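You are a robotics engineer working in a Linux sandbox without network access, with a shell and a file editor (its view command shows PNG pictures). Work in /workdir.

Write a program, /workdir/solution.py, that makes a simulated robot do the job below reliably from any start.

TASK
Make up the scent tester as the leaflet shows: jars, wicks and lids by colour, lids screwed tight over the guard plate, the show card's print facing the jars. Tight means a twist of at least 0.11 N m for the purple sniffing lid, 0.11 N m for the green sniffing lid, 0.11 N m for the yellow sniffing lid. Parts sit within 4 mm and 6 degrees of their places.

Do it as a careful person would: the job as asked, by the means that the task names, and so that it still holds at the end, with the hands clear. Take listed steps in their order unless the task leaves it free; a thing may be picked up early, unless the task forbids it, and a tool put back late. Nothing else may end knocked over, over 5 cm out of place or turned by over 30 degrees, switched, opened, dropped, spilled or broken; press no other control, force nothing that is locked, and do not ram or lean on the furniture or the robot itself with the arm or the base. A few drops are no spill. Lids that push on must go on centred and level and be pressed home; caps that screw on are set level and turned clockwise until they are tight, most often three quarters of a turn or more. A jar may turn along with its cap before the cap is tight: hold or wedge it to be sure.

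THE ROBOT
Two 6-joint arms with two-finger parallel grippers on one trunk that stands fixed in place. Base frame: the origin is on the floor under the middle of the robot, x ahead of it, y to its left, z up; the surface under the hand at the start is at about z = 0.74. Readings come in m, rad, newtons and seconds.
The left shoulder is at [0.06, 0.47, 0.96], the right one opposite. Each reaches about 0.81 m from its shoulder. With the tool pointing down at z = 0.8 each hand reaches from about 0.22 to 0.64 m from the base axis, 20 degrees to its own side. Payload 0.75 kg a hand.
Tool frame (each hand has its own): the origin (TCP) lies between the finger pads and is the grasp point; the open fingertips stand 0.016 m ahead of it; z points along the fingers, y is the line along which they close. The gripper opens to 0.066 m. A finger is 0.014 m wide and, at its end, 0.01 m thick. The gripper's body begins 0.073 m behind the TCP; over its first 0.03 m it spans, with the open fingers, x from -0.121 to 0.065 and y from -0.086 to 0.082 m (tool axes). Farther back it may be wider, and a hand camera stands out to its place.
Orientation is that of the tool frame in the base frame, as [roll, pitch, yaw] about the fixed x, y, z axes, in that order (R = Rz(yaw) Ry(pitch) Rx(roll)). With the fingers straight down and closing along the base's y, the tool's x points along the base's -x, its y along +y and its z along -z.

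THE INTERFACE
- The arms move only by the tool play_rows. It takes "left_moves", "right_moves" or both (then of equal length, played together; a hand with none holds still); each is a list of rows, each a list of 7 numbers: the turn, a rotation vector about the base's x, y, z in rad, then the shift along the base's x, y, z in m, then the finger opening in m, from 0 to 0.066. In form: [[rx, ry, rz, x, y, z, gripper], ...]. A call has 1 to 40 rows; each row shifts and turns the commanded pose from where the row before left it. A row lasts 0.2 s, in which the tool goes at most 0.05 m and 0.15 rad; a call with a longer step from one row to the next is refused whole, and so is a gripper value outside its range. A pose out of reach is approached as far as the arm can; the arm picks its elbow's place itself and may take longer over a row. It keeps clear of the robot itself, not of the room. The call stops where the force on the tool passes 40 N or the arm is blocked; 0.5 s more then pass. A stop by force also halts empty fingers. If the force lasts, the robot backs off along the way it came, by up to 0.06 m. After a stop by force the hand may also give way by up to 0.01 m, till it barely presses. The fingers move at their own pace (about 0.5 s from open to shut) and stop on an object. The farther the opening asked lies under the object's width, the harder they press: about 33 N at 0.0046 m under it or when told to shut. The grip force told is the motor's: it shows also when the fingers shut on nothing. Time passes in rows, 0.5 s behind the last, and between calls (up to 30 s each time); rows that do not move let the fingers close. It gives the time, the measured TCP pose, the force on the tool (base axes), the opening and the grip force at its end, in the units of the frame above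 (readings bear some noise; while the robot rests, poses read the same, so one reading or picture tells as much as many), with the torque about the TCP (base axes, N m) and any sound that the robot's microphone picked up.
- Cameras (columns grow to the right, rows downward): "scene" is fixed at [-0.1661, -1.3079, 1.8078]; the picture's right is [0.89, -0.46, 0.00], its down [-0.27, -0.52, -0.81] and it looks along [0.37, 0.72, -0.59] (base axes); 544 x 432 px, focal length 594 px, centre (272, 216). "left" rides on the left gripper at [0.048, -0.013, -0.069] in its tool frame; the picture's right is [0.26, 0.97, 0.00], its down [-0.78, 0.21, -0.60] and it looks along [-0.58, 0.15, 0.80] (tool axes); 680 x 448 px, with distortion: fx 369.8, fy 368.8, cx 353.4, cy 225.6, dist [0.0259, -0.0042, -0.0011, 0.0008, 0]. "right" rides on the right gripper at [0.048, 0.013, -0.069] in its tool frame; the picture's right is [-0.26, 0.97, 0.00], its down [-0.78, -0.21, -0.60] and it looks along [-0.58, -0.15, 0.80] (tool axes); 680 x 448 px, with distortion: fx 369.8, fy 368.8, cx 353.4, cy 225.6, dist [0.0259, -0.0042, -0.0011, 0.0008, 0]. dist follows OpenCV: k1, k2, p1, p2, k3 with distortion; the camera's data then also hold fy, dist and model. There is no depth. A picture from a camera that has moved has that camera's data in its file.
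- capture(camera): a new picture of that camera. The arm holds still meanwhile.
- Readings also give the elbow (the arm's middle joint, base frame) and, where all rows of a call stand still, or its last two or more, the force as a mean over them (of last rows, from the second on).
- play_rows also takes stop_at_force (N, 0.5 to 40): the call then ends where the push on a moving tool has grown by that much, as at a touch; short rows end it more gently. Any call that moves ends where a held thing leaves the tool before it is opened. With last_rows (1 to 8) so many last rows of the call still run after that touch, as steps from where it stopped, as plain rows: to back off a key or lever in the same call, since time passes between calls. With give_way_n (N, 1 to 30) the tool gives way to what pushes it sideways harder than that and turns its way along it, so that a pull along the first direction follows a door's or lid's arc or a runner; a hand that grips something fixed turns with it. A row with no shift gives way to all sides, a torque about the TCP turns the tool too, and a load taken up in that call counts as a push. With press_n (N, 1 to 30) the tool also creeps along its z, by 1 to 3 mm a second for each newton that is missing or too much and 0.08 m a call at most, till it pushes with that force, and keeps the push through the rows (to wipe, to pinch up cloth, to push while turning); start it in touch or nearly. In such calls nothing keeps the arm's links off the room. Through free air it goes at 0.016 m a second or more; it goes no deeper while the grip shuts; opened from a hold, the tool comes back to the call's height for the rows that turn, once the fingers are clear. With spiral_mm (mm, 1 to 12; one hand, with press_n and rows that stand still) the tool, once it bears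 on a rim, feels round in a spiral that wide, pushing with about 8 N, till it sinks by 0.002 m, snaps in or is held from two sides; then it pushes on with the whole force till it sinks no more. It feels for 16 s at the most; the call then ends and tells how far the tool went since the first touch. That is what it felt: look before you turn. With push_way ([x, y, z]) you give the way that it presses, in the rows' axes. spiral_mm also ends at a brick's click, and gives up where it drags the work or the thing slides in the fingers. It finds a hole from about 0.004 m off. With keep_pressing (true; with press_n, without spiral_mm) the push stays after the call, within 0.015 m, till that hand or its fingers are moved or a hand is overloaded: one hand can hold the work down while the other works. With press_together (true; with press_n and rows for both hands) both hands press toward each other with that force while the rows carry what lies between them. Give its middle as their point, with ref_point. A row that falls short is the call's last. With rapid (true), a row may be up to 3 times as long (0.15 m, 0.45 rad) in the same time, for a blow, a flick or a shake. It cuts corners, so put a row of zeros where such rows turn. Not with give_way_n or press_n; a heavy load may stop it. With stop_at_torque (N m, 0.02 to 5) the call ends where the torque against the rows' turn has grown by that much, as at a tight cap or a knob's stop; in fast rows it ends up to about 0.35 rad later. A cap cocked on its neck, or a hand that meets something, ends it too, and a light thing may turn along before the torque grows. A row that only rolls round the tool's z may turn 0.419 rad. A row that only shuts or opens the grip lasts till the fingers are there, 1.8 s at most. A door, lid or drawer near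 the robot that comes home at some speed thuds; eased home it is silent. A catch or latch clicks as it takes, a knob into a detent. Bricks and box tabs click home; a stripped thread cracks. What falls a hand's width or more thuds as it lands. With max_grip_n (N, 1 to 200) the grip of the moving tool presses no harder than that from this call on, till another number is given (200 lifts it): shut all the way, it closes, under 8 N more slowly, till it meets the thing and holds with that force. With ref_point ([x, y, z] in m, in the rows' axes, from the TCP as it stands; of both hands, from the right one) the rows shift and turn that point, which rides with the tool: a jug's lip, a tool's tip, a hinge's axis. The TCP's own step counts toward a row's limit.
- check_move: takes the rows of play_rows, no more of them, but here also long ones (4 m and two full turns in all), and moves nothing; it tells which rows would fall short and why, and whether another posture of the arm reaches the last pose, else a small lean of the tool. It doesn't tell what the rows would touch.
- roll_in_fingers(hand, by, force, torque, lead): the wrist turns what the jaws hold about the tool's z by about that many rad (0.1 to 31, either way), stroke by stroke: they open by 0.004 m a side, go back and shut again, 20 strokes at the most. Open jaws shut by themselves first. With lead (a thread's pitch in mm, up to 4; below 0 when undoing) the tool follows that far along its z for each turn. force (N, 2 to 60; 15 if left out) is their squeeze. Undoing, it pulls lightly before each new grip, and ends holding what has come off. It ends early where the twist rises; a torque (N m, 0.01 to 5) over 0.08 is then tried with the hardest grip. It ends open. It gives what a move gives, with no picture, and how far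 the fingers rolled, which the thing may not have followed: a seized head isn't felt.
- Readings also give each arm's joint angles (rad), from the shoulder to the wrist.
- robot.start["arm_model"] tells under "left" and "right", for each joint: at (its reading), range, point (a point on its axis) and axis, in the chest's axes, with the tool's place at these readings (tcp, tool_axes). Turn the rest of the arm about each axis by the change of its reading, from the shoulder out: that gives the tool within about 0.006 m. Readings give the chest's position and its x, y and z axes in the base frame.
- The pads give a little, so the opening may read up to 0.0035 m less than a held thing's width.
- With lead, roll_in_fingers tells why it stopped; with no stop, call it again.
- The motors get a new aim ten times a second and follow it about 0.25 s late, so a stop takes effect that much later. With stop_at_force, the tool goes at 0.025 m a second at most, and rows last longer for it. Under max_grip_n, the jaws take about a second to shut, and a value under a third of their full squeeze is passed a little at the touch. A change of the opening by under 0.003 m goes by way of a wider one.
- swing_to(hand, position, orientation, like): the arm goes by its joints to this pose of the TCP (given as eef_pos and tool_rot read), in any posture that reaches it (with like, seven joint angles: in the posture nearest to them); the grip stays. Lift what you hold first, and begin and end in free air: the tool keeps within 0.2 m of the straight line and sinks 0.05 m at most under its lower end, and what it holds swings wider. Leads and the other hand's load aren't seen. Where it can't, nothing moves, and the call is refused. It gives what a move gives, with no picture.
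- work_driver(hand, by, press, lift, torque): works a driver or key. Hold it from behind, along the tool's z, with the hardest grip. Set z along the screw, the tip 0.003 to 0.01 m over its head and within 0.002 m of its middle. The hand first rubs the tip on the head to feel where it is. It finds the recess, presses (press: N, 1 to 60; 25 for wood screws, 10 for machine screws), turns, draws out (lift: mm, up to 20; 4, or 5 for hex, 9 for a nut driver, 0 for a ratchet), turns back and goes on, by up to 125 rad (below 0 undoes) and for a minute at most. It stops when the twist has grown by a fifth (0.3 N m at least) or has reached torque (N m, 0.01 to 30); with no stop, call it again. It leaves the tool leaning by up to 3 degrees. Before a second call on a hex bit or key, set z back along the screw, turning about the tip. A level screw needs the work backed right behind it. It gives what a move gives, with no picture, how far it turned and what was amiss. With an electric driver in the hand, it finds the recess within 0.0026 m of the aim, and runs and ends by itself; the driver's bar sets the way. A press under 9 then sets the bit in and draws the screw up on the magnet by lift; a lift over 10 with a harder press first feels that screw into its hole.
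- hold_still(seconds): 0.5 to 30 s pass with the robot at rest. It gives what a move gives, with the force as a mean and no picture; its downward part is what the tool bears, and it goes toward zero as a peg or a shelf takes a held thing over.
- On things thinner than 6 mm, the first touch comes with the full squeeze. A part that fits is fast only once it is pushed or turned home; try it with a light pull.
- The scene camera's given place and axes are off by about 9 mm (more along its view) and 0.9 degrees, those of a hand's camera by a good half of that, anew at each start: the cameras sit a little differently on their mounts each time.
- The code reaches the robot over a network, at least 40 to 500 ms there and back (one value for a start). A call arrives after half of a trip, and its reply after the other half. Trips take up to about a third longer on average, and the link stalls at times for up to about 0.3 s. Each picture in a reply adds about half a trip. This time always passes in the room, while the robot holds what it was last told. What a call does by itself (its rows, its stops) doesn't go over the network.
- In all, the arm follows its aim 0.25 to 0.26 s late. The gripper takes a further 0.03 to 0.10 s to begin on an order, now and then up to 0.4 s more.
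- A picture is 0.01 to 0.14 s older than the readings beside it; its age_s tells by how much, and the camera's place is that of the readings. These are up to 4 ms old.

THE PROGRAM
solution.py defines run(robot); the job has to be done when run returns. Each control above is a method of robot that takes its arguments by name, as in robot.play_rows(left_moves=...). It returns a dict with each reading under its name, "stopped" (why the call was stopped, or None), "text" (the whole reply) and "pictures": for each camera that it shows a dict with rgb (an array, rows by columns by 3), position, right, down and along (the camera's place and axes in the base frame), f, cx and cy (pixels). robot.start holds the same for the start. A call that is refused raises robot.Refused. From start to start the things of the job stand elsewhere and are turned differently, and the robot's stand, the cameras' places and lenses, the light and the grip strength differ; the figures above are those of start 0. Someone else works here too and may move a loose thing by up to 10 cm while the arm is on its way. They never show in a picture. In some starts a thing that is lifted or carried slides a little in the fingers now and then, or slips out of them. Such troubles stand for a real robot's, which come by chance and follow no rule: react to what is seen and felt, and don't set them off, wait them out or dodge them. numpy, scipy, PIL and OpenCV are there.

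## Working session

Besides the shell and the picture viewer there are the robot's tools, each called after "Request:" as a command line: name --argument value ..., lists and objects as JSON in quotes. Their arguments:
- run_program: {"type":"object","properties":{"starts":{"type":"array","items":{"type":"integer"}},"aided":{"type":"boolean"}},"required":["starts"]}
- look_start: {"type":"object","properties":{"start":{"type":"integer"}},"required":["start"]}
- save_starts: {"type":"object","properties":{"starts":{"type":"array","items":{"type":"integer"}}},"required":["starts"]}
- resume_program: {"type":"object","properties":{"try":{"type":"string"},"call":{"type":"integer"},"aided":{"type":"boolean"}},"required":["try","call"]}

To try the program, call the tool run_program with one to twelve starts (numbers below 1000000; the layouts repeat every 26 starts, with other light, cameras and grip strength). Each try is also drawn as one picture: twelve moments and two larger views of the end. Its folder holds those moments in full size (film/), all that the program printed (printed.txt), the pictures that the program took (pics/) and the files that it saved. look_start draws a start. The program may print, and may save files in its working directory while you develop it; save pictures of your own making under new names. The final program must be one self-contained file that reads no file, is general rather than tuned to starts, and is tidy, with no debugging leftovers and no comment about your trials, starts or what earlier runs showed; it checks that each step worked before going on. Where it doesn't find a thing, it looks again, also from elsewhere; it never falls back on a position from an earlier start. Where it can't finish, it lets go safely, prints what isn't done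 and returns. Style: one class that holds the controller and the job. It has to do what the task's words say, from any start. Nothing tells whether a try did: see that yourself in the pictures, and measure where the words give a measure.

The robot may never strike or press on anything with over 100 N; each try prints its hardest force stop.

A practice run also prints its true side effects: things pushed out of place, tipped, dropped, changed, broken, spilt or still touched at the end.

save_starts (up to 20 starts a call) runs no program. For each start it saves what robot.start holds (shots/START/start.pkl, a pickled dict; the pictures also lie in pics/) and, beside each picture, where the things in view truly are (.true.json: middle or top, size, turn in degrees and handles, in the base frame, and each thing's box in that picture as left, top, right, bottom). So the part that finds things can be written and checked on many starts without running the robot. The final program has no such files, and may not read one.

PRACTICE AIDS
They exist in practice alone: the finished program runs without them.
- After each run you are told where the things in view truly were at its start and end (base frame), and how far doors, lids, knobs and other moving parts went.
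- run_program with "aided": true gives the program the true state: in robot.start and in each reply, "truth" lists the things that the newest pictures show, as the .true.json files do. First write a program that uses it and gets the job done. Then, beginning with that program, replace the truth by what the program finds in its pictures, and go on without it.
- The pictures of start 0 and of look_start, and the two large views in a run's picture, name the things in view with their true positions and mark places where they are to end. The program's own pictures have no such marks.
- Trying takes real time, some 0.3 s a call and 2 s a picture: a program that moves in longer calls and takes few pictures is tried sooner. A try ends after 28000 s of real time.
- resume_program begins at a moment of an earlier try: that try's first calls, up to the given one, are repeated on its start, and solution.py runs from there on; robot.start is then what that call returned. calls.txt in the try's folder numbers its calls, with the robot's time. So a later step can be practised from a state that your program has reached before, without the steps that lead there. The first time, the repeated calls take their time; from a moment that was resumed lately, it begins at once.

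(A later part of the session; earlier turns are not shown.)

```bash
cd /workdir/dev; sed -n 200,400p src/e_seeing.py; cat src/f_calib.py
```

```text
        self.put(thing, best.pose if found else None)
        self.unsurveyed |= not found
        return best.share if found else 0.0

    def locate_fallen(self, part, views, least):
        """Seeks a missing part at any height and slant: it may have come down on the base or on other parts."""
        home = self.goal(part) if part.kind == "lid" else self.base.pose @ part.home
        fits, middle = [self.fit(part, views, home, RELEASED)], self.base.pose[:2, 3]
        for height, (number, rest) in product((0.005, 0.025, 0.05, 0.07), enumerate(part.rests)):
            reach = 0.35 if height < 0.01 else 0.14
            low, high = (*middle - reach, 0), (*middle + reach, 2 * np.pi / (1 if number else part.shape.symmetry))
            for pose in self.candidates(part, views, shift(z=height) @ rest, low, high, 2):
                fits.append(self.fit(part, views, pose, ANYHOW))
        best = self.fit(part, views, best_of(fits).pose, ANYHOW)
        if best.share > max(least, 0.55) and best.met > 40:
            part.pose, part.seat = best.pose, inv(self.base.pose) @ best.pose

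    def locate_leaflet(self, views):
        """Finds the line of the leaflet's foot at the back of the table, and then its place along that line."""
        leaflet = self.things["leaflet"]
        poses = self.candidates(leaflet, views, np.eye(4), (0.6, -0.3, -1.8), (0.9, 0.2, -1.35), 5)
        best = line = best_of([self.fit(leaflet, views, pose, ON_TABLE) for pose in poses])
        for along in sorted(np.arange(-0.27, 0.28, 0.015), key=abs) if line else ():
            if best.share < 0.85:
                fit = self.fit(leaflet, views, line.pose @ shift(along), ON_TABLE, reaches=(14, 6, 2.5))
                best = best_of([best, fit])
        leaflet.pose = best.pose if best and best.share > 0.35 else None

    def survey_poses(self, hand, attempt):
        """Tool poses from which a hand's camera covers its half of the table; each attempt has other ones."""
        side, mount = SIDE[hand], self.arms[hand].mount
        aside = about((0.45, 0, 0), turn("z", (0, 0.35, -0.35)[attempt]))
        for (x, y), azimuth, tilt in (((0.44, 0.06), -0.6, 0.1), ((0.43, 0.27), -0.1, -0.1), ((0.6, 0.1), -0.8, 0.15),
                                      ((0.6, 0.26), 0.5, 0.15)):
            yield aside @ aimed(mount, pointing_down(azimuth * side, tilt), (x, y * side - 0.04, TABLE), 0.38)

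    def survey(self):
        """Looks over the table, from one place after another, till everything that stands on it is found."""
        leaflet = self.things["leaflet"]
        sought = [thing for kind in ("base", "card", "jar", "lid", "wick", "plate") for thing in self.things.values()
                  if thing.kind == kind and thing.seat is None and not self.holder_of(thing)]
        for attempt in range(3):
            views = []
            for hand in HANDS:
                if not self.arms[hand].held:
                    self.park(OTHER[hand])
                    for pose in self.survey_poses(hand, attempt):
                        self.travel(hand, pose)
                        views.append(self.look(hand))
            for thing in sought:
                if thing.pose is not None and thing.seat is None:
                    fit = self.fit(thing, views, thing.pose, IN_HOLDER if thing.kind == "card" else ON_TABLE)
                    self.put(thing, fit.pose if fit.share > 0.35 or fit.expected < 20 else None)
            for thing in sought:
                share = self.locate(thing, views) if thing.pose is None else 1.0
                if share < 0.7 and thing.missed_at is not None and thing.grasps and self.base.pose is not None:
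                    self.locate_fallen(thing, views, share)
                if leaflet.pose is None and thing.kind == "card":
                    self.locate_leaflet(views)
            if all(thing.pose is not None for thing in sought + [leaflet]):
                break
        self.unsurveyed = False
        for hand in HANDS:
            side, zone = SIDE[hand], self.things[hand + " neighbour"]
            reaches = [(apply(part.pose, part.shape.corners)[:, 1] * side).max() + 0.05 for part in self.loose_parts()]
            reach = max(reaches + [0.3 if zone.pose is None else zone.pose[1, 3] * side])
            zone.pose = shift(0.55, reach * side, TABLE) @ np.diag([1, side, 1, 1])
        self.map_table(views)

    def map_table(self, views):
        """Notes points of this work place that lie well inside the table's edges."""
        right, left = (self.things[hand + " neighbour"].pose[1, 3] for hand in HANDS[::-1])
        cells = shift(np.arange(0.2, 0.8, 0.005)[:, None], np.arange(right, left, 0.005), TABLE)[..., :3, 3]
        bare = sum(sample(view.open * (view.maps["table"] > 0), pixels_of(view, np.eye(4), cells)) for view in views)
        inner = cv2.erode((bare > 0.9).astype(np.uint8), np.ones((9, 9)), borderValue=0) > 0
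        self.table_top = np.vstack([self.table_top, cells[inner, :2]])

    def watch(self, view):
        """Makes sure that the loose parts close to the camera are still at their places."""
        for part in self.loose_parts():
            colour, _, points = part.shape.fill[0]
            pixels = pixels_of(view, part.pose, points)
            bare = sample(view.open * (view.maps[colour] == 0), pixels).mean()
            if part.kind != "card" and bare > 0.7 and norm(part.pose[:3, 3] - view.camera[:3, 3]) < 0.3:
                if sample(self.evidence(part, view, colour), pixels).mean() < -0.7:
                    middle = part.pose[:2, 3]
                    self.locate(part, [view], middle - 0.13, middle + 0.13)
                    raise RuntimeError(f"the {part.name} isn't where it was")

    def sight(self, thing, view, spread=NEAR):
        """Measures a thing anew from close by, where it should be.

        A view that makes it out badly is passed over if it was missed and then found at this very place before."""
        is_base = thing is self.base
        if thing.shape.symmetry == ROUND and thing.pose[2, 2] > 0.9:
            spread = spread * (1, 1, 0.01, 1, 1, 1)
        start = footing(thing.pose, TABLE) if is_base else thing.pose
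        fit = self.fit(thing, [view], start, spread)
        if fit.share < 0.75 and not self.holder_of(thing):
            nudges = ([(lean, 0, 0, 0, 0, 0) for lean in (-0.08, -0.04, 0.04, 0.08)] if thing.kind == "card"
                      else [(0, 0, 0, x, y, 0) for x, y in product((-3 * MM, 3 * MM), repeat=2)])
            fit = best_of([fit] + [self.fit(thing, [view], start, spread, nudge=nudge) for nudge in nudges])
        if fit.share > (0.6 if is_base else 0.5) and fit.expected >= 8:
            self.put(thing, fit.pose)
            return
        confirmed = thing.missed_at is not None and norm(thing.missed_at - thing.pose[:2, 3]) < 6 * MM
        if fit.expected < (60 if is_base else 8) or confirmed and fit.share > 0.2:
            return
        if not self.holder_of(thing):
            thing.missed_at, thing.seat = thing.pose[:2, 3], None
            self.locate(thing, [] if thing.kind == "card" else [view], thing.missed_at - 0.13, thing.missed_at + 0.13)
            if is_base and thing.pose is None:
                self.put(thing, start)
        raise RuntimeError(f"the {thing.name} isn't where it was")

    def second_view(self, hand):
        """A picture by a hand that looks on, placed by the base that it shows."""
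        view = self.look(hand)
        fit = self.fit(self.base, [view], self.base.pose, OTHER_EYE)
        if fit.share > 0.5:
            view.camera = self.base.pose @ inv(fit.pose) @ view.camera
        return view

    def measure_held(self, hand, views):
        """Finds how the held thing lies in the fingers. An onlooker's view may only move it along the pads."""
        thing, pivot, fits = self.arms[hand].held, self.tool(hand) @ shift(z=PINCH), []
        for swing, x, z in [(0, 0, 0)] + list(product((0, -0.15, 0.15, -0.3, 0.3), (0, -0.005, 0.005), (0.002, 0.008))):
            start = pivot @ shift(x, 0, z) @ turn("y", swing) @ inv(pivot) @ thing.pose
            fits.append(self.fit(thing, views, start, IN_FINGERS, pivot))
            if fits[-1].share > 0.8 - 0.005 * len(fits):
                break
        best = best_of(fits)
        if best.share < 0.45:
            raise RuntimeError(f"the {thing.name} can't be made out in the fingers")
        step = as_step(inv(pivot) @ best.pose @ inv(thing.pose) @ pivot) * (1 if len(views) == 1 else (0, 1, 0, 1, 0, 1))
        self.put(thing, pivot @ motion(step) @ inv(pivot) @ thing.pose)

    def measure_across(self, hand, view):
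        """Finds how the held thing lies across the fingers, which the hand's own camera tells best."""
        thing, pivot = self.arms[hand].held, self.tool(hand) @ shift(z=PINCH)
        best = best_of([self.fit(thing, [view], thing.pose, ACROSS_FINGERS, pivot, nudge=(0, 0, 0, 0, y * MM, 0))
                        for y in (0, -2, 2)])
        if best.share < 0.45 and best.expected >= 8:
            raise RuntimeError(f"the {thing.name} can't be made out in the fingers")
        self.put(thing, best.pose)

    # ------------------------------------------------------------ calibrating

    def solve_calibration(self, sightings):
        """Fits each arm's camera mount, joint offsets and shoulder to what it saw of the base.

        Gives how far each sighting is from the fit, in units of its noise."""
        base = self.base
        spread = np.r_[CALIBRATION_SPREAD, CALIBRATION_SPREAD, 0.05, 0.05, 0.3]
        first, values = footing(base.pose, TABLE), np.zeros(len(spread))

        def unpack(values, hand):
            own = values[..., 18 * HANDS.index(hand):][..., :18]
            mount, root = self.arms[hand].given_mount @ motion(own[..., :6]), shoulder(hand) @ motion(own[..., 12:])
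            place = first @ shift(values[..., 36], values[..., 37]) @ turn("z", values[..., 38])
            return mount, own[..., 6:12], root, place

        for sweep in range(12):
            trials, misses = values + np.vstack([0 * spread, 1e-6 * np.eye(len(spread))]), []
            for hand, joints, seen in sightings:
                mount, offsets, root, place = unpack(trials, hand)
                misses.append(as_step(inv(place) @ root @ forward(hand, joints + offsets) @ mount @ seen))
            misses = np.stack(misses, 1) / SIGHTING_NOISE
            sizes = norm(misses[0], axis=1)
            misses = (misses / np.hypot(1, sizes / 4 * (sweep > 3))[:, None]).reshape(len(trials), -1)
            slope = (misses[1:] - misses[0]) / 1e-6
            information = slope @ slope.T + np.diag(spread ** -2.0)
            values -= np.linalg.solve(information, slope @ misses[0] + values / spread ** 2)
        for hand, arm in self.arms.items():
            arm.mount, arm.offsets, arm.root, base.pose = unpack(values, hand)
        return sizes

    def see_base(self, hand, whites):
        """Measures the base in a new picture, however badly the arm is calibrated. Gives a sighting, or None."""
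        arm, base = self.arms[hand], self.base
        view = self.look(hand)
        if not whites:
            brightness = view.raw.min(2)
            arm.white = np.median(view.raw[brightness >= np.percentile(brightness, 97)], 0)
            self.develop(view)

        def refine(pose):
            for reaches in ((20, 14, 10, 6), (10, 6, 4, 2.5, 2)):
                fit = self.fit(base, [view], pose, UNCALIBRATED, reaches=reaches)
                pose = fit.pose
            return fit

        fits = [refine(base.pose)] if whites else []
        if not fits or fits[0].share < 0.8:
            fits += map(refine, self.candidates(base, [view], np.eye(4), (0.3, -0.35, 0), (0.68, 0.3, 2 * np.pi)))
        best = best_of(fits)
        if best is None or best.share < 0.68 or best.met < 200:
            return None
        pixels = pixels_of(view, best.pose, probes("pale", 1, range(-80, 81, 20), (22, 32, 42), [BASE_TOP])[2])
        whites += list(sample(view.raw, pixels)[sample(view.open, pixels) > 0.9])
        arm.white = np.median(whites, 0) if whites else arm.white
        if base.pose is None:
            base.pose = best.pose
        return hand, view.joints, inv(view.camera) @ best.pose

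    def viewpoints(self, hand, target, distances):
        """Tool poses, well within an arm's reach, from which its camera looks at a target."""
        azimuth, tilt, roll, distance = grid(np.linspace(-1.3, 1.3, 9), np.linspace(-0.5, 0.5, 6),
                                             np.linspace(-0.4, 0.4, 5), distances)
        orientations = turn("z", azimuth_from(hand, target) + azimuth) @ turn("x", roll) @ pointing_down(0, tilt)
        tools = aimed(self.arms[hand].mount, orientations, target, distance)
        joints = self.joints_for(hand, tools)
        return tools[(joint_margin(joints) > 0.08) & (abs(joints[:, 3]) < 1.1)]

    def calibrate_arm(self, hand, attempt, sightings):
        """Adds an arm's sightings of the base, from well above everything; tells whether they all agree."""
        arm, overviews = self.arms[hand], list(self.survey_poses(hand, attempt))
        whites, visited, count, sizes = [], [arm.joints], 0, np.zeros(1)
        while count < 8 and len(visited) < 16 and sizes.max() < 25:
            if self.base.pose is not None:
                tools = self.viewpoints(hand, self.base.pose[:3, 3] + 0.02 * UP, (0.2, 0.25, 0.3))
                tools = tools[(tools[:, 2, 3] > 0.895) & (tools[:, 0, 3] < 0.5)]
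                changes = self.joints_for(hand, tools)[:, None] - visited
                novelty = norm(changes * (2, 1.5, 1, 1, 1, 0.7), axis=2).min(1)
                self.travel(hand, tools[novelty.argmax() if count else novelty.argsort()[len(tools) // 4]])
            elif overviews:
                self.travel(hand, overviews.pop(0))
            else:
                break
            visited.append(arm.joints)
            sighting = self.see_base(hand, whites)
            if sighting:
                sightings.append(sighting)
                sizes, count = self.solve_calibration(sightings), count + 1
        return count >= 6 and (sizes > 8).sum() <= 2 and sizes.max() < 25

    def calibrate(self):
        """Finds out where the tools and cameras of both arms truly are; each attempt looks from other places."""
        attempt, sightings, self.base.pose = self.calibrations % 3, [], None
        self.calibrations += 1
        for hand in HANDS:
            self.anchor(hand)
        for hand in HANDS[::-1 if attempt == 1 else 1]:
            self.park(OTHER[hand])
            if not self.calibrate_arm(hand, attempt, sightings):
                raise RuntimeError(f"the {hand} arm's sightings of the base don't agree")
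        self.calibrated = True
```

```bash
cd /workdir/dev; cat src/h_handle.py
```

```text
    # ------------------------------------------------------------ handling

    def goal(self, part):
        """Where a part is let go."""
        return self.base.pose @ part.home @ shift(z=part.drop)

    def is_home(self, part):
        """Tells whether a part sits in its place; a lid may still have to be screwed down."""
        if part.seat is None:
            return False
        errors = difference(part.seat, part.home @ part.shape.alike)
        error = errors[abs(errors[:, 2]).argmin()]
        askew = norm(error[:2] if part.shape.symmetry == ROUND else error[:3])
        height = error[5] - np.clip(error[5], 0, part.drop if part.kind == "lid" else 0)
        return norm(error[3:5]) < 3.5 * MM and abs(height) < 3 * MM and askew < part.slant

    def take_hold(self, hand, thing, grip, width):
        """Notes that a thing rides with a hand from now on."""
        arm = self.arms[hand]
        if not self.holder_of(thing):
            thing.origin = thing.pose
        arm.held, arm.grip, arm.gripped = thing, grip, min(arm.opening, width - MM)
        thing.seat, thing.missed_at, thing.misses, thing.turned, thing.tight = None, None, 0, 0.0, False

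    def grasp(self, hand, thing, grasp):
        """Goes to a thing, measuring it on the way, and shuts the fingers on it."""
        arm, table = self.arms[hand], thing.grasps
        pinch, planned = (0, 0, PINCH), thing.pose
        spread = (OTHER_EYE if self.holder_of(thing) else RELEASED if thing.seat is not None
                  else IN_HOLDER if thing.kind == "card" else NEAR)
        arm.width = OPEN
        self.travel(hand, backed_off(thing.pose @ table.pick[grasp]))
        for distance in (0.022, 0.0):
            view = self.look(hand)
            self.sight(thing, view, spread)
            self.watch(view)
            if norm(difference(thing.pose, planned) * (1, 1, 1, 15, 15, 15)) > 0.15:
                raise RuntimeError(f"the {thing.name} has moved")
            arm.width = table.opening[grasp]
            goal = backed_off(thing.pose @ table.pick[grasp], distance)
            self.slide(hand, backed_off(goal, MM))
            self.settle(hand, goal, pinch, 1.2 * MM, 2 * MM + distance / 10, 3)
        self.fingers(hand, 0.0)
        if not -4.5 * MM < arm.opening - table.width[grasp] < 4 * MM or arm.opening < 0.5 * MM:
            raise RuntimeError(f"the fingers did not shut on the {thing.name}")
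        self.take_hold(hand, thing, inv(table.held[grasp]), table.width[grasp])

    def lift(self, hand):
        """Lifts what the hand has taken hold of, and sees how it hangs."""
        self.slide(hand, shift(z=0.06 if self.arms[hand].held.kind == "card" else 0.035) @ self.tool(hand))
        if self.droop(hand) > 0.02:
            self.travel(hand, shift(z=self.droop(hand) - 0.01) @ self.tool(hand))
        self.measure_held(hand, [self.look(hand)])

    def pick(self, hand, thing, grasp):
        """Takes a thing up; if that fails, the grasp stays on record, so that another one is preferred."""
        thing.tried.append(thing.pose @ thing.grasps.pick[grasp])
        self.park(OTHER[hand])
        self.grasp(hand, thing, grasp)
        self.lift(hand)
        thing.tried.clear()

    def release(self, hand):
        """Lets go and draws back."""
        arm = self.arms[hand]
        self.relax(hand)
        arm.held = None
        self.fingers(hand, min(arm.opening + (0.009 if 0.005 < arm.opening < 0.012 else 0.016), OPEN))
        self.withdraw(hand)

    def withdraw(self, hand):
        """Draws the hand back, by a way that the other hand leaves free, and opens it."""
        tool, other = self.tool(hand), cKDTree(self.hand_cloud(OTHER[hand]))
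        ways = [backed_off(tool, np.array([[0.008], [0.018], [0.033], [BACK_OFF]]), rise) for rise in (1, 0.4, 0)]
        way = max(ways, key=lambda way: min(other.query(apply(way, hand_points(OPEN)[:, :3]))[0].min(), 0.03))
        self.follow(hand, self.joints_for(hand, way), 0.012)
        self.fingers(hand, OPEN)

    def set_down(self, hand, place):
        """Lets the held thing go at a place; where the hand can't do so, at a free one, or else where it came from."""
        arm, thing, hold = self.arms[hand], self.arms[hand].held, self.present_hold(hand)
        places, cramped = self.free_places(thing)
        order = np.argsort(cramped + self.strain(hand, places[:, None] @ hold.tools[0]).min(1))
        for place in [place, *places[order[:40]]]:
            costs = self.holding_costs(thing, place, hold)[0]
            if np.isfinite(costs.min()):
                place = place @ thing.shape.alike[costs.argmin()]
                break
        else:
            place = thing.origin
            if joint_margin(self.joints_for(hand, place @ inv(arm.grip))) < -0.06:
                raise RuntimeError(f"there is no room to set the {thing.name} down")
        self.park(OTHER[hand])
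        self.travel(hand, shift(z=0.03) @ place @ inv(arm.grip))
        view = self.look(hand)
        self.watch(view)
        with suppress(RuntimeError):
            self.measure_held(hand, [view])
        home = place @ inv(arm.grip)
        self.settle(hand, shift(z=1.5 * HOVER) @ home, arm.grip[:3, 3], 2 * MM)
        self.slide(hand, shift(z=-0.003) @ home, pace=0.005, free=False)
        rested = shift(*thing.pose[:2, 3] - place[:2, 3]) @ place
        self.release(hand)
        thing.pose = rested
        self.sight(thing, self.look(hand))

    def hand_over(self, hand, plan):
        """Passes the held thing to the other hand, which first has a look at it."""
        thing, taker = self.arms[hand].held, OTHER[hand]
        self.park(taker)
        self.travel(hand, plan.stop @ inv(self.arms[hand].grip))
        self.travel(taker, self.plan_onlooker(taker, thing))
        views = [self.look(hand), self.look(taker)]
        self.measure_held(hand, views)
        self.sight(thing, views[1], OTHER_EYE)
        if self.shared_room(thing, self.tool(hand), thing.pose @ thing.grasps.pick[plan.taker]) < 0.006:
            raise RuntimeError(f"the {thing.name} hangs so that the hands would meet")
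        self.grasp(taker, thing, plan.taker)
        self.release(hand)
        self.park(hand)
        self.measure_held(taker, [self.look(taker)])

    def line_up(self, hand, spin, hover):
        """Holds the thing over its place, measuring both anew till they agree. Gives the tool's pose at home.

        The holding hand sees the card edge-on, so the other one looks on, while the card is well clear of the slot."""
        arm, thing = self.arms[hand], self.arms[hand].held
        for _ in range(4):
            view, grip = self.look(hand), arm.grip
            self.sight(self.base, view)
            if thing.kind != "card":
                self.measure_held(hand, [view])
            else:
                if hover > HOVER:
                    self.measure_held(hand, [view, self.second_view(OTHER[hand])])
                self.measure_across(hand, view)
            if norm(difference(arm.grip, grip)[:3]) > 8 * DEG:
                raise RuntimeError(f"the {thing.name} has swung in the fingers")
            home = self.goal(thing) @ spin @ inv(arm.grip)
            above = shift(z=thing.guide + hover) @ home
            error = self.error(hand, above, arm.grip[:3, 3])
            if norm(error[3:]) > 0.025:
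                self.slide(hand, above)
            precision = 1.5 if hover > HOVER else 1.0 if thing.kind in ("jar", "wick") else 0.65
            self.settle(hand, above, arm.grip[:3, 3], precision * MM, tries=5)
            if norm(error[3:5]) < hover / 4 and abs(error[5]) < 0.7 * hover and norm(error[:3]) < 1.5 * DEG:
                break
        return home

    def height_over(self, hand, home):
        return -self.error(hand, home, self.arms[hand].grip[:3, 3])[5]

    def jiggle(self, hand, home):
        """Circles the foot of a held thing that bears on a rim, while its aim goes a little deeper and toward home.

        The upper arm is aimed far enough down that it doesn't ride up."""
        arm = self.arms[hand]
        x, y, _ = 1.5 * self.error(hand, home, arm.grip[:3, 3])[3:].clip(-2 * MM, 2 * MM)
        slope = self.slopes(hand, arm.joints, arm.grip[:3, 3]) / LEEWAY[:, None]
        wanted = (0, 0, 0, x, y, -1.3 * MM) / LEEWAY
        change = np.linalg.solve(slope.T @ slope + np.diag(JOINT_STRIDE ** -2.0), slope.T @ wanted)
        sag, play = lags(arm.joints)
        change[1] = max(change[1], (arm.joints - sag + 0.7 * play - arm.aim)[1])
        share = np.linspace(0, 1, 21)[1:, None]
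        swings = np.sin(2 * np.pi * (share * (2.5, 0, 0, 0, 2.5, 1.5) + (0, 0, 0, 0, 0.25, 0))) * JIGGLE
        swell = np.sqrt(np.sin(np.pi * share).clip(0))
        self.play(hand, arm.aim + np.minimum(2 * share, 1) * change + swell * swings, rest=1)

    def sink(self, hand, home, height, limit):
        """Lowers the held thing gently toward a height over home; tells whether it gets under limit."""
        self.slide(hand, shift(z=height) @ home, pace=0.005, free=False)
        for _ in range(3):
            if self.height_over(hand, home) > limit:
                self.jiggle(hand, home)
        return self.height_over(hand, home) <= limit

    def lower(self, hand, home):
        """Sinks the held thing into its place, and starts a lid on its thread; tells whether it got there."""
        thing = self.arms[hand].held
        entries = [(3.5, 2.2)] if thing.kind in ("lid", "card") else [(6, 3.3), (10, 6)]
        for depth, least in entries:
            if not self.sink(hand, home, thing.guide - depth * MM, thing.guide - least * MM):
                return False
        if thing.kind == "card":
            return self.slot_in(hand)
        if thing.kind == "lid":
            self.sink(hand, home, -MM, 3 * MM)
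            turns = about(self.goal(thing)[:3, 3], turn("z", np.linspace(0, -0.5, 5)[1:]))
            self.follow(hand, self.joints_for(hand, shift(z=-2 * MM) @ turns @ home), free=False)
            thing.turned = 0.5
            return True
        return (self.sink(hand, home, -2 * MM, 4 * MM)
                and (self.height_over(hand, home) < 2 * MM or self.sink(hand, home, -6 * MM, 2.5 * MM)))

    def slot_in(self, hand):
        """Sinks the card from its slot's mouth to the floor while the other hand looks on; tells whether it got there.

        The card swings in the fingers if one end bears on the rim; it is then drawn toward its lower end.
        Once it has been pushed down, it may drop the last of the way."""
        arm, card, aside, pushes = self.arms[hand], self.arms[hand].held, 0.0, 0
        for _ in range(6):
            self.measure_held(hand, [self.look(hand), self.second_view(OTHER[hand])])
            goal = self.goal(card)
            _, swing, _, along, _, height = as_step(inv(goal) @ card.pose)
            higher_end = height + CARD_HALF_WIDTH * MM * abs(swing)
            if higher_end < (2.5 + 1.5 * pushes) * MM:
                return True
            entered = higher_end < card.guide - 4 * MM
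            if entered:
                aside, pushes = 0.0, pushes + 1
            elif abs(swing) > 1.2 * DEG:
                aside += 1.5 * MM * np.sign(swing)
                draw = goal @ shift(aside - along, 0, 0.5 * MM) @ inv(goal)
                self.slide(hand, draw @ self.tool(hand), pace=0.005, free=False)
            target = -2.5 * MM if entered else card.guide - 8 * MM
            self.sink(hand, goal @ shift(aside) @ inv(arm.grip), target, target + 4.5 * MM)
        return False

    def fit_in(self, hand):
        """Sets the held part in its place, lets go and checks that it sits there."""
        arm, thing = self.arms[hand], self.arms[hand].held
        spin = thing.shape.alike[self.placing_costs(thing, self.present_hold(hand)).argmin()]
        self.park(OTHER[hand])
        height = thing.guide + 2.5 * HOVER + self.droop(hand)
        self.travel(hand, shift(z=height) @ self.goal(thing) @ spin @ inv(arm.grip))
        if thing.kind == "card":
            self.travel(OTHER[hand], self.plan_onlooker(OTHER[hand], thing, self.droop(hand)))
            self.line_up(hand, spin, 2.5 * HOVER)
        thing.misses += 1
        home = self.line_up(hand, spin, HOVER)
        if not self.lower(hand, home):
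            self.slide(hand, shift(z=thing.guide + HOVER - self.height_over(hand, home)) @ self.tool(hand))
            raise RuntimeError(f"the {thing.name} won't go into its place")
        self.release(hand)
        thing.seat = thing.home @ shift(z=thing.drop if thing.kind == "lid" else 0) @ spin
        self.check_seat(OTHER[hand] if thing.kind == "card" else hand, thing)

    def check_seat(self, hand, part, spread=RELEASED):
        """Makes sure that a part sits in its place. Of a lid, the height is measured as well."""
        self.put(self.base, self.base.pose)
        view, seat = self.look(hand), part.seat
        self.sight(self.base, view, OTHER_EYE if part.kind == "card" else NEAR)
        if part.kind == "lid" or self.fit(part, [view], part.pose, SEATED).share < 0.75:
            self.sight(part, view, spread)
        if not self.is_home(part):
            raise RuntimeError(f"the {part.name} doesn't sit right")
        if part.kind != "lid":
            self.put(part, self.base.pose @ seat)

    # ------------------------------------------------------------ screwing

    def wrist_torque(self, hand):
        """The torque against a clockwise turn, as the last joint's motor feels it."""
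        return -np.dot(self.reply[hand + "_moment"], self.tool(hand)[:3, 2])

    def along_thread(self, lid, stroke, way):
        """The tool poses of a stroke as the lid sinks (way 1) or rises (way -1) on its thread."""
        turned = np.clip(lid.turned + way * 0.1 * np.arange(len(stroke)), 0, 4 * np.pi)
        x, y, z = self.goal(lid)[:3, 3]
        return shift(x, y, z - turned / (2 * np.pi) * THREAD_PITCH * MM) @ stroke[::way]

    def grip_lid(self, hand, lid, tool, force):
        """Shuts the fingers on a lid that sits on its jar."""
        arm = self.arms[hand]
        arm.width = 0.056
        if norm(self.error(hand, tool)[3:]) > 0.008:
            self.slide(hand, backed_off(tool, MM))
        self.settle(hand, tool, (0, 0, PINCH), 1.0 * MM, 1.5 * MM)
        self.fingers(hand, 0.0, force)
        if abs(arm.opening - lid.grasps.width[0]) > 3 * MM:
            raise RuntimeError(f"the fingers did not shut on the {lid.name}")

    def wind_back(self, hand, tools):
        """Lets go of a lid and goes back through the tool poses that have turned it."""
        self.relax(hand)
        self.fingers(hand, 0.056)
        if len(tools):
            self.follow(hand, self.joints_for(hand, shift(z=2 * MM) @ tools[::-1]))

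    def screw(self, lid):
        """Turns a lid clockwise, stroke by stroke, till two fresh holds in a row meet the twist of a tight lid.

        A stroke also ends where the fingers begin to walk off the lid."""
        hand, stroke = self.plan_stroke(lid)
        firm = 0
        self.park(OTHER[hand])
        self.travel(hand, backed_off(shift(*lid.pose[:3, 3]) @ stroke[0], 0.03))
        while firm < 2 and lid.turned < 4 * 2 * np.pi:
            self.check_seat(hand, lid, ON_THREAD)
            tools = self.along_thread(lid, stroke, 1)
            self.grip_lid(hand, lid, tools[0], LID_GRIP + np.clip(2 * (lid.turned - 4.5 * np.pi), 0, 12))
            done, met, strayed = 0, False, False
            while done < len(tools) - 1 and not met and not strayed:
                part = tools[done + 1:done + (2 if firm and done < 6 else 4 if lid.turned > 3.5 * np.pi else 10)]
                self.follow(hand, self.joints_for(hand, shift(z=-MM) @ part), free=False)
                done, lid.turned = done + len(part), lid.turned + 0.1 * len(part)
                met = self.wrist_torque(hand) > TIGHT
                strayed = norm(self.error(hand, part[-1], (0, 0, PINCH))[3:5]) > 3 * MM
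            firm = firm + 1 if met else 0
            self.wind_back(hand, tools[:done if firm < 2 else 0])
        self.withdraw(hand)
        self.check_seat(hand, lid, ON_THREAD)
        lid.tight = firm == 2 and lid.seat[2, 3] < (THREAD_END + 2.5) * MM
        if not lid.tight:
            self.unscrew(lid)
            raise RuntimeError(f"the {lid.name} has not run down tight on its thread")

    def unscrew(self, lid):
        """Turns a lid back off its thread and lifts it, so that it can be set on anew."""
        hand, stroke = self.plan_stroke(lid)
        lid.turned = min(lid.turned, 4.5 * np.pi)
        self.park(OTHER[hand])
        self.travel(hand, backed_off(shift(*lid.pose[:3, 3]) @ stroke[-1], 0.03))
        while True:
            self.sight(self.base, self.look(hand))
            tools = self.along_thread(lid, stroke, -1)
            self.grip_lid(hand, lid, tools[0], FULL_GRIP)
            self.follow(hand, self.joints_for(hand, shift(z=2 * MM) @ tools[1:]), free=False)
            lid.turned -= 0.1 * (len(tools) - 1)
            if lid.turned < -0.5:
                break
            self.wind_back(hand, tools[:-1])
        self.take_hold(hand, lid, inv(tools[-1]) @ self.goal(lid), lid.grasps.width[0])
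        self.lift(hand)

    # ------------------------------------------------------------ the job

    def is_done(self, part):
        return self.is_home(part) and (part.tight or part.kind != "lid")

    def advance(self, part):
        """Takes the next step toward a part's being done."""
        if self.unsurveyed or self.base.pose is None or part.pose is None:
            self.survey()
            if part.pose is None or self.base.pose is None:
                self.patience -= 3
                raise RuntimeError(f"the {(part if part.pose is None else self.base).name} is nowhere to be seen")
        elif self.is_home(part):
            self.screw(part)
        elif part.turned and part.seat is not None and norm((part.seat - part.home)[:2, 3]) < 6 * MM:
            self.unscrew(part)
        else:
            self.carry(part)

    def carry(self, part):
        """Takes the next step of a part's way to its place."""
        plan, holder = self.plan(part), self.holder_of(part)
        if np.isinf(plan.cost):
            self.unsurveyed = True
            if holder and part.kind != "card":
                self.set_down(holder, part.origin)
            raise RuntimeError(f"no way was found to take the {part.name} to its place")
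        if not holder:
            self.pick(plan.hand, part, plan.grasp)
        elif plan.stop is None:
            self.fit_in(holder)
        elif plan.taker is None:
            self.set_down(holder, plan.stop)
        else:
            self.hand_over(holder, plan)

    def recover(self):
        """After a hitch: notes what has left the fingers, and gets the hands clear of the things."""
        for hand, arm in self.arms.items():
            if self.has_lost_hold(hand):
                arm.held.missed_at, arm.held.pose = arm.held.pose[:2, 3], None
                arm.held, self.unsurveyed = None, True
            if arm.held and self.tool(hand)[2, 3] < 0.95:
                self.slide(hand, shift(z=0.03) @ self.tool(hand))
            elif not arm.held and self.tool(hand)[2, 3] < 0.95:
                self.release(hand)
            elif not arm.held and arm.width < OPEN:
                self.fingers(hand, OPEN)

    def persist(self, step, finished, patience):
        """Repeats a step till finished says so, through so many hitches at most; tells whether it came to that."""
        self.patience = patience
        for _ in range(3 * patience):
            if finished() or self.patience <= 0:
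                break
            try:
                if self.shaken:
                    self.shaken = False
                    self.recover()
                step()
            except Exception as hitch:
                print(f"Hitch: {hitch}.")
                self.patience, self.shaken = self.patience - 1, True
        return finished()

    def retire(self, hand):
        """Sets down what a hand still holds, and takes the hand out of the way."""
        if self.arms[hand].held:
            self.set_down(hand, self.arms[hand].held.origin)
        self.park(hand)

    def run(self):
        """Does the parts in the leaflet's order, and goes on to none before the last one is done."""
        ready = self.persist(self.calibrate, lambda: self.calibrated, 3)
        for part in self.parts:
            ready = ready and self.persist(partial(self.advance, part), partial(self.is_done, part), 10)
        for hand in HANDS:
            self.persist(partial(self.retire, hand), partial(self.is_parked, hand), 3)
        undone = [part.name for part in self.parts if not self.is_done(part)]
        print("Not done: " + ", ".join(undone) + "." if undone else "The scent tester is made up.")


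def run(robot):
    ScentTester(robot).run()
```

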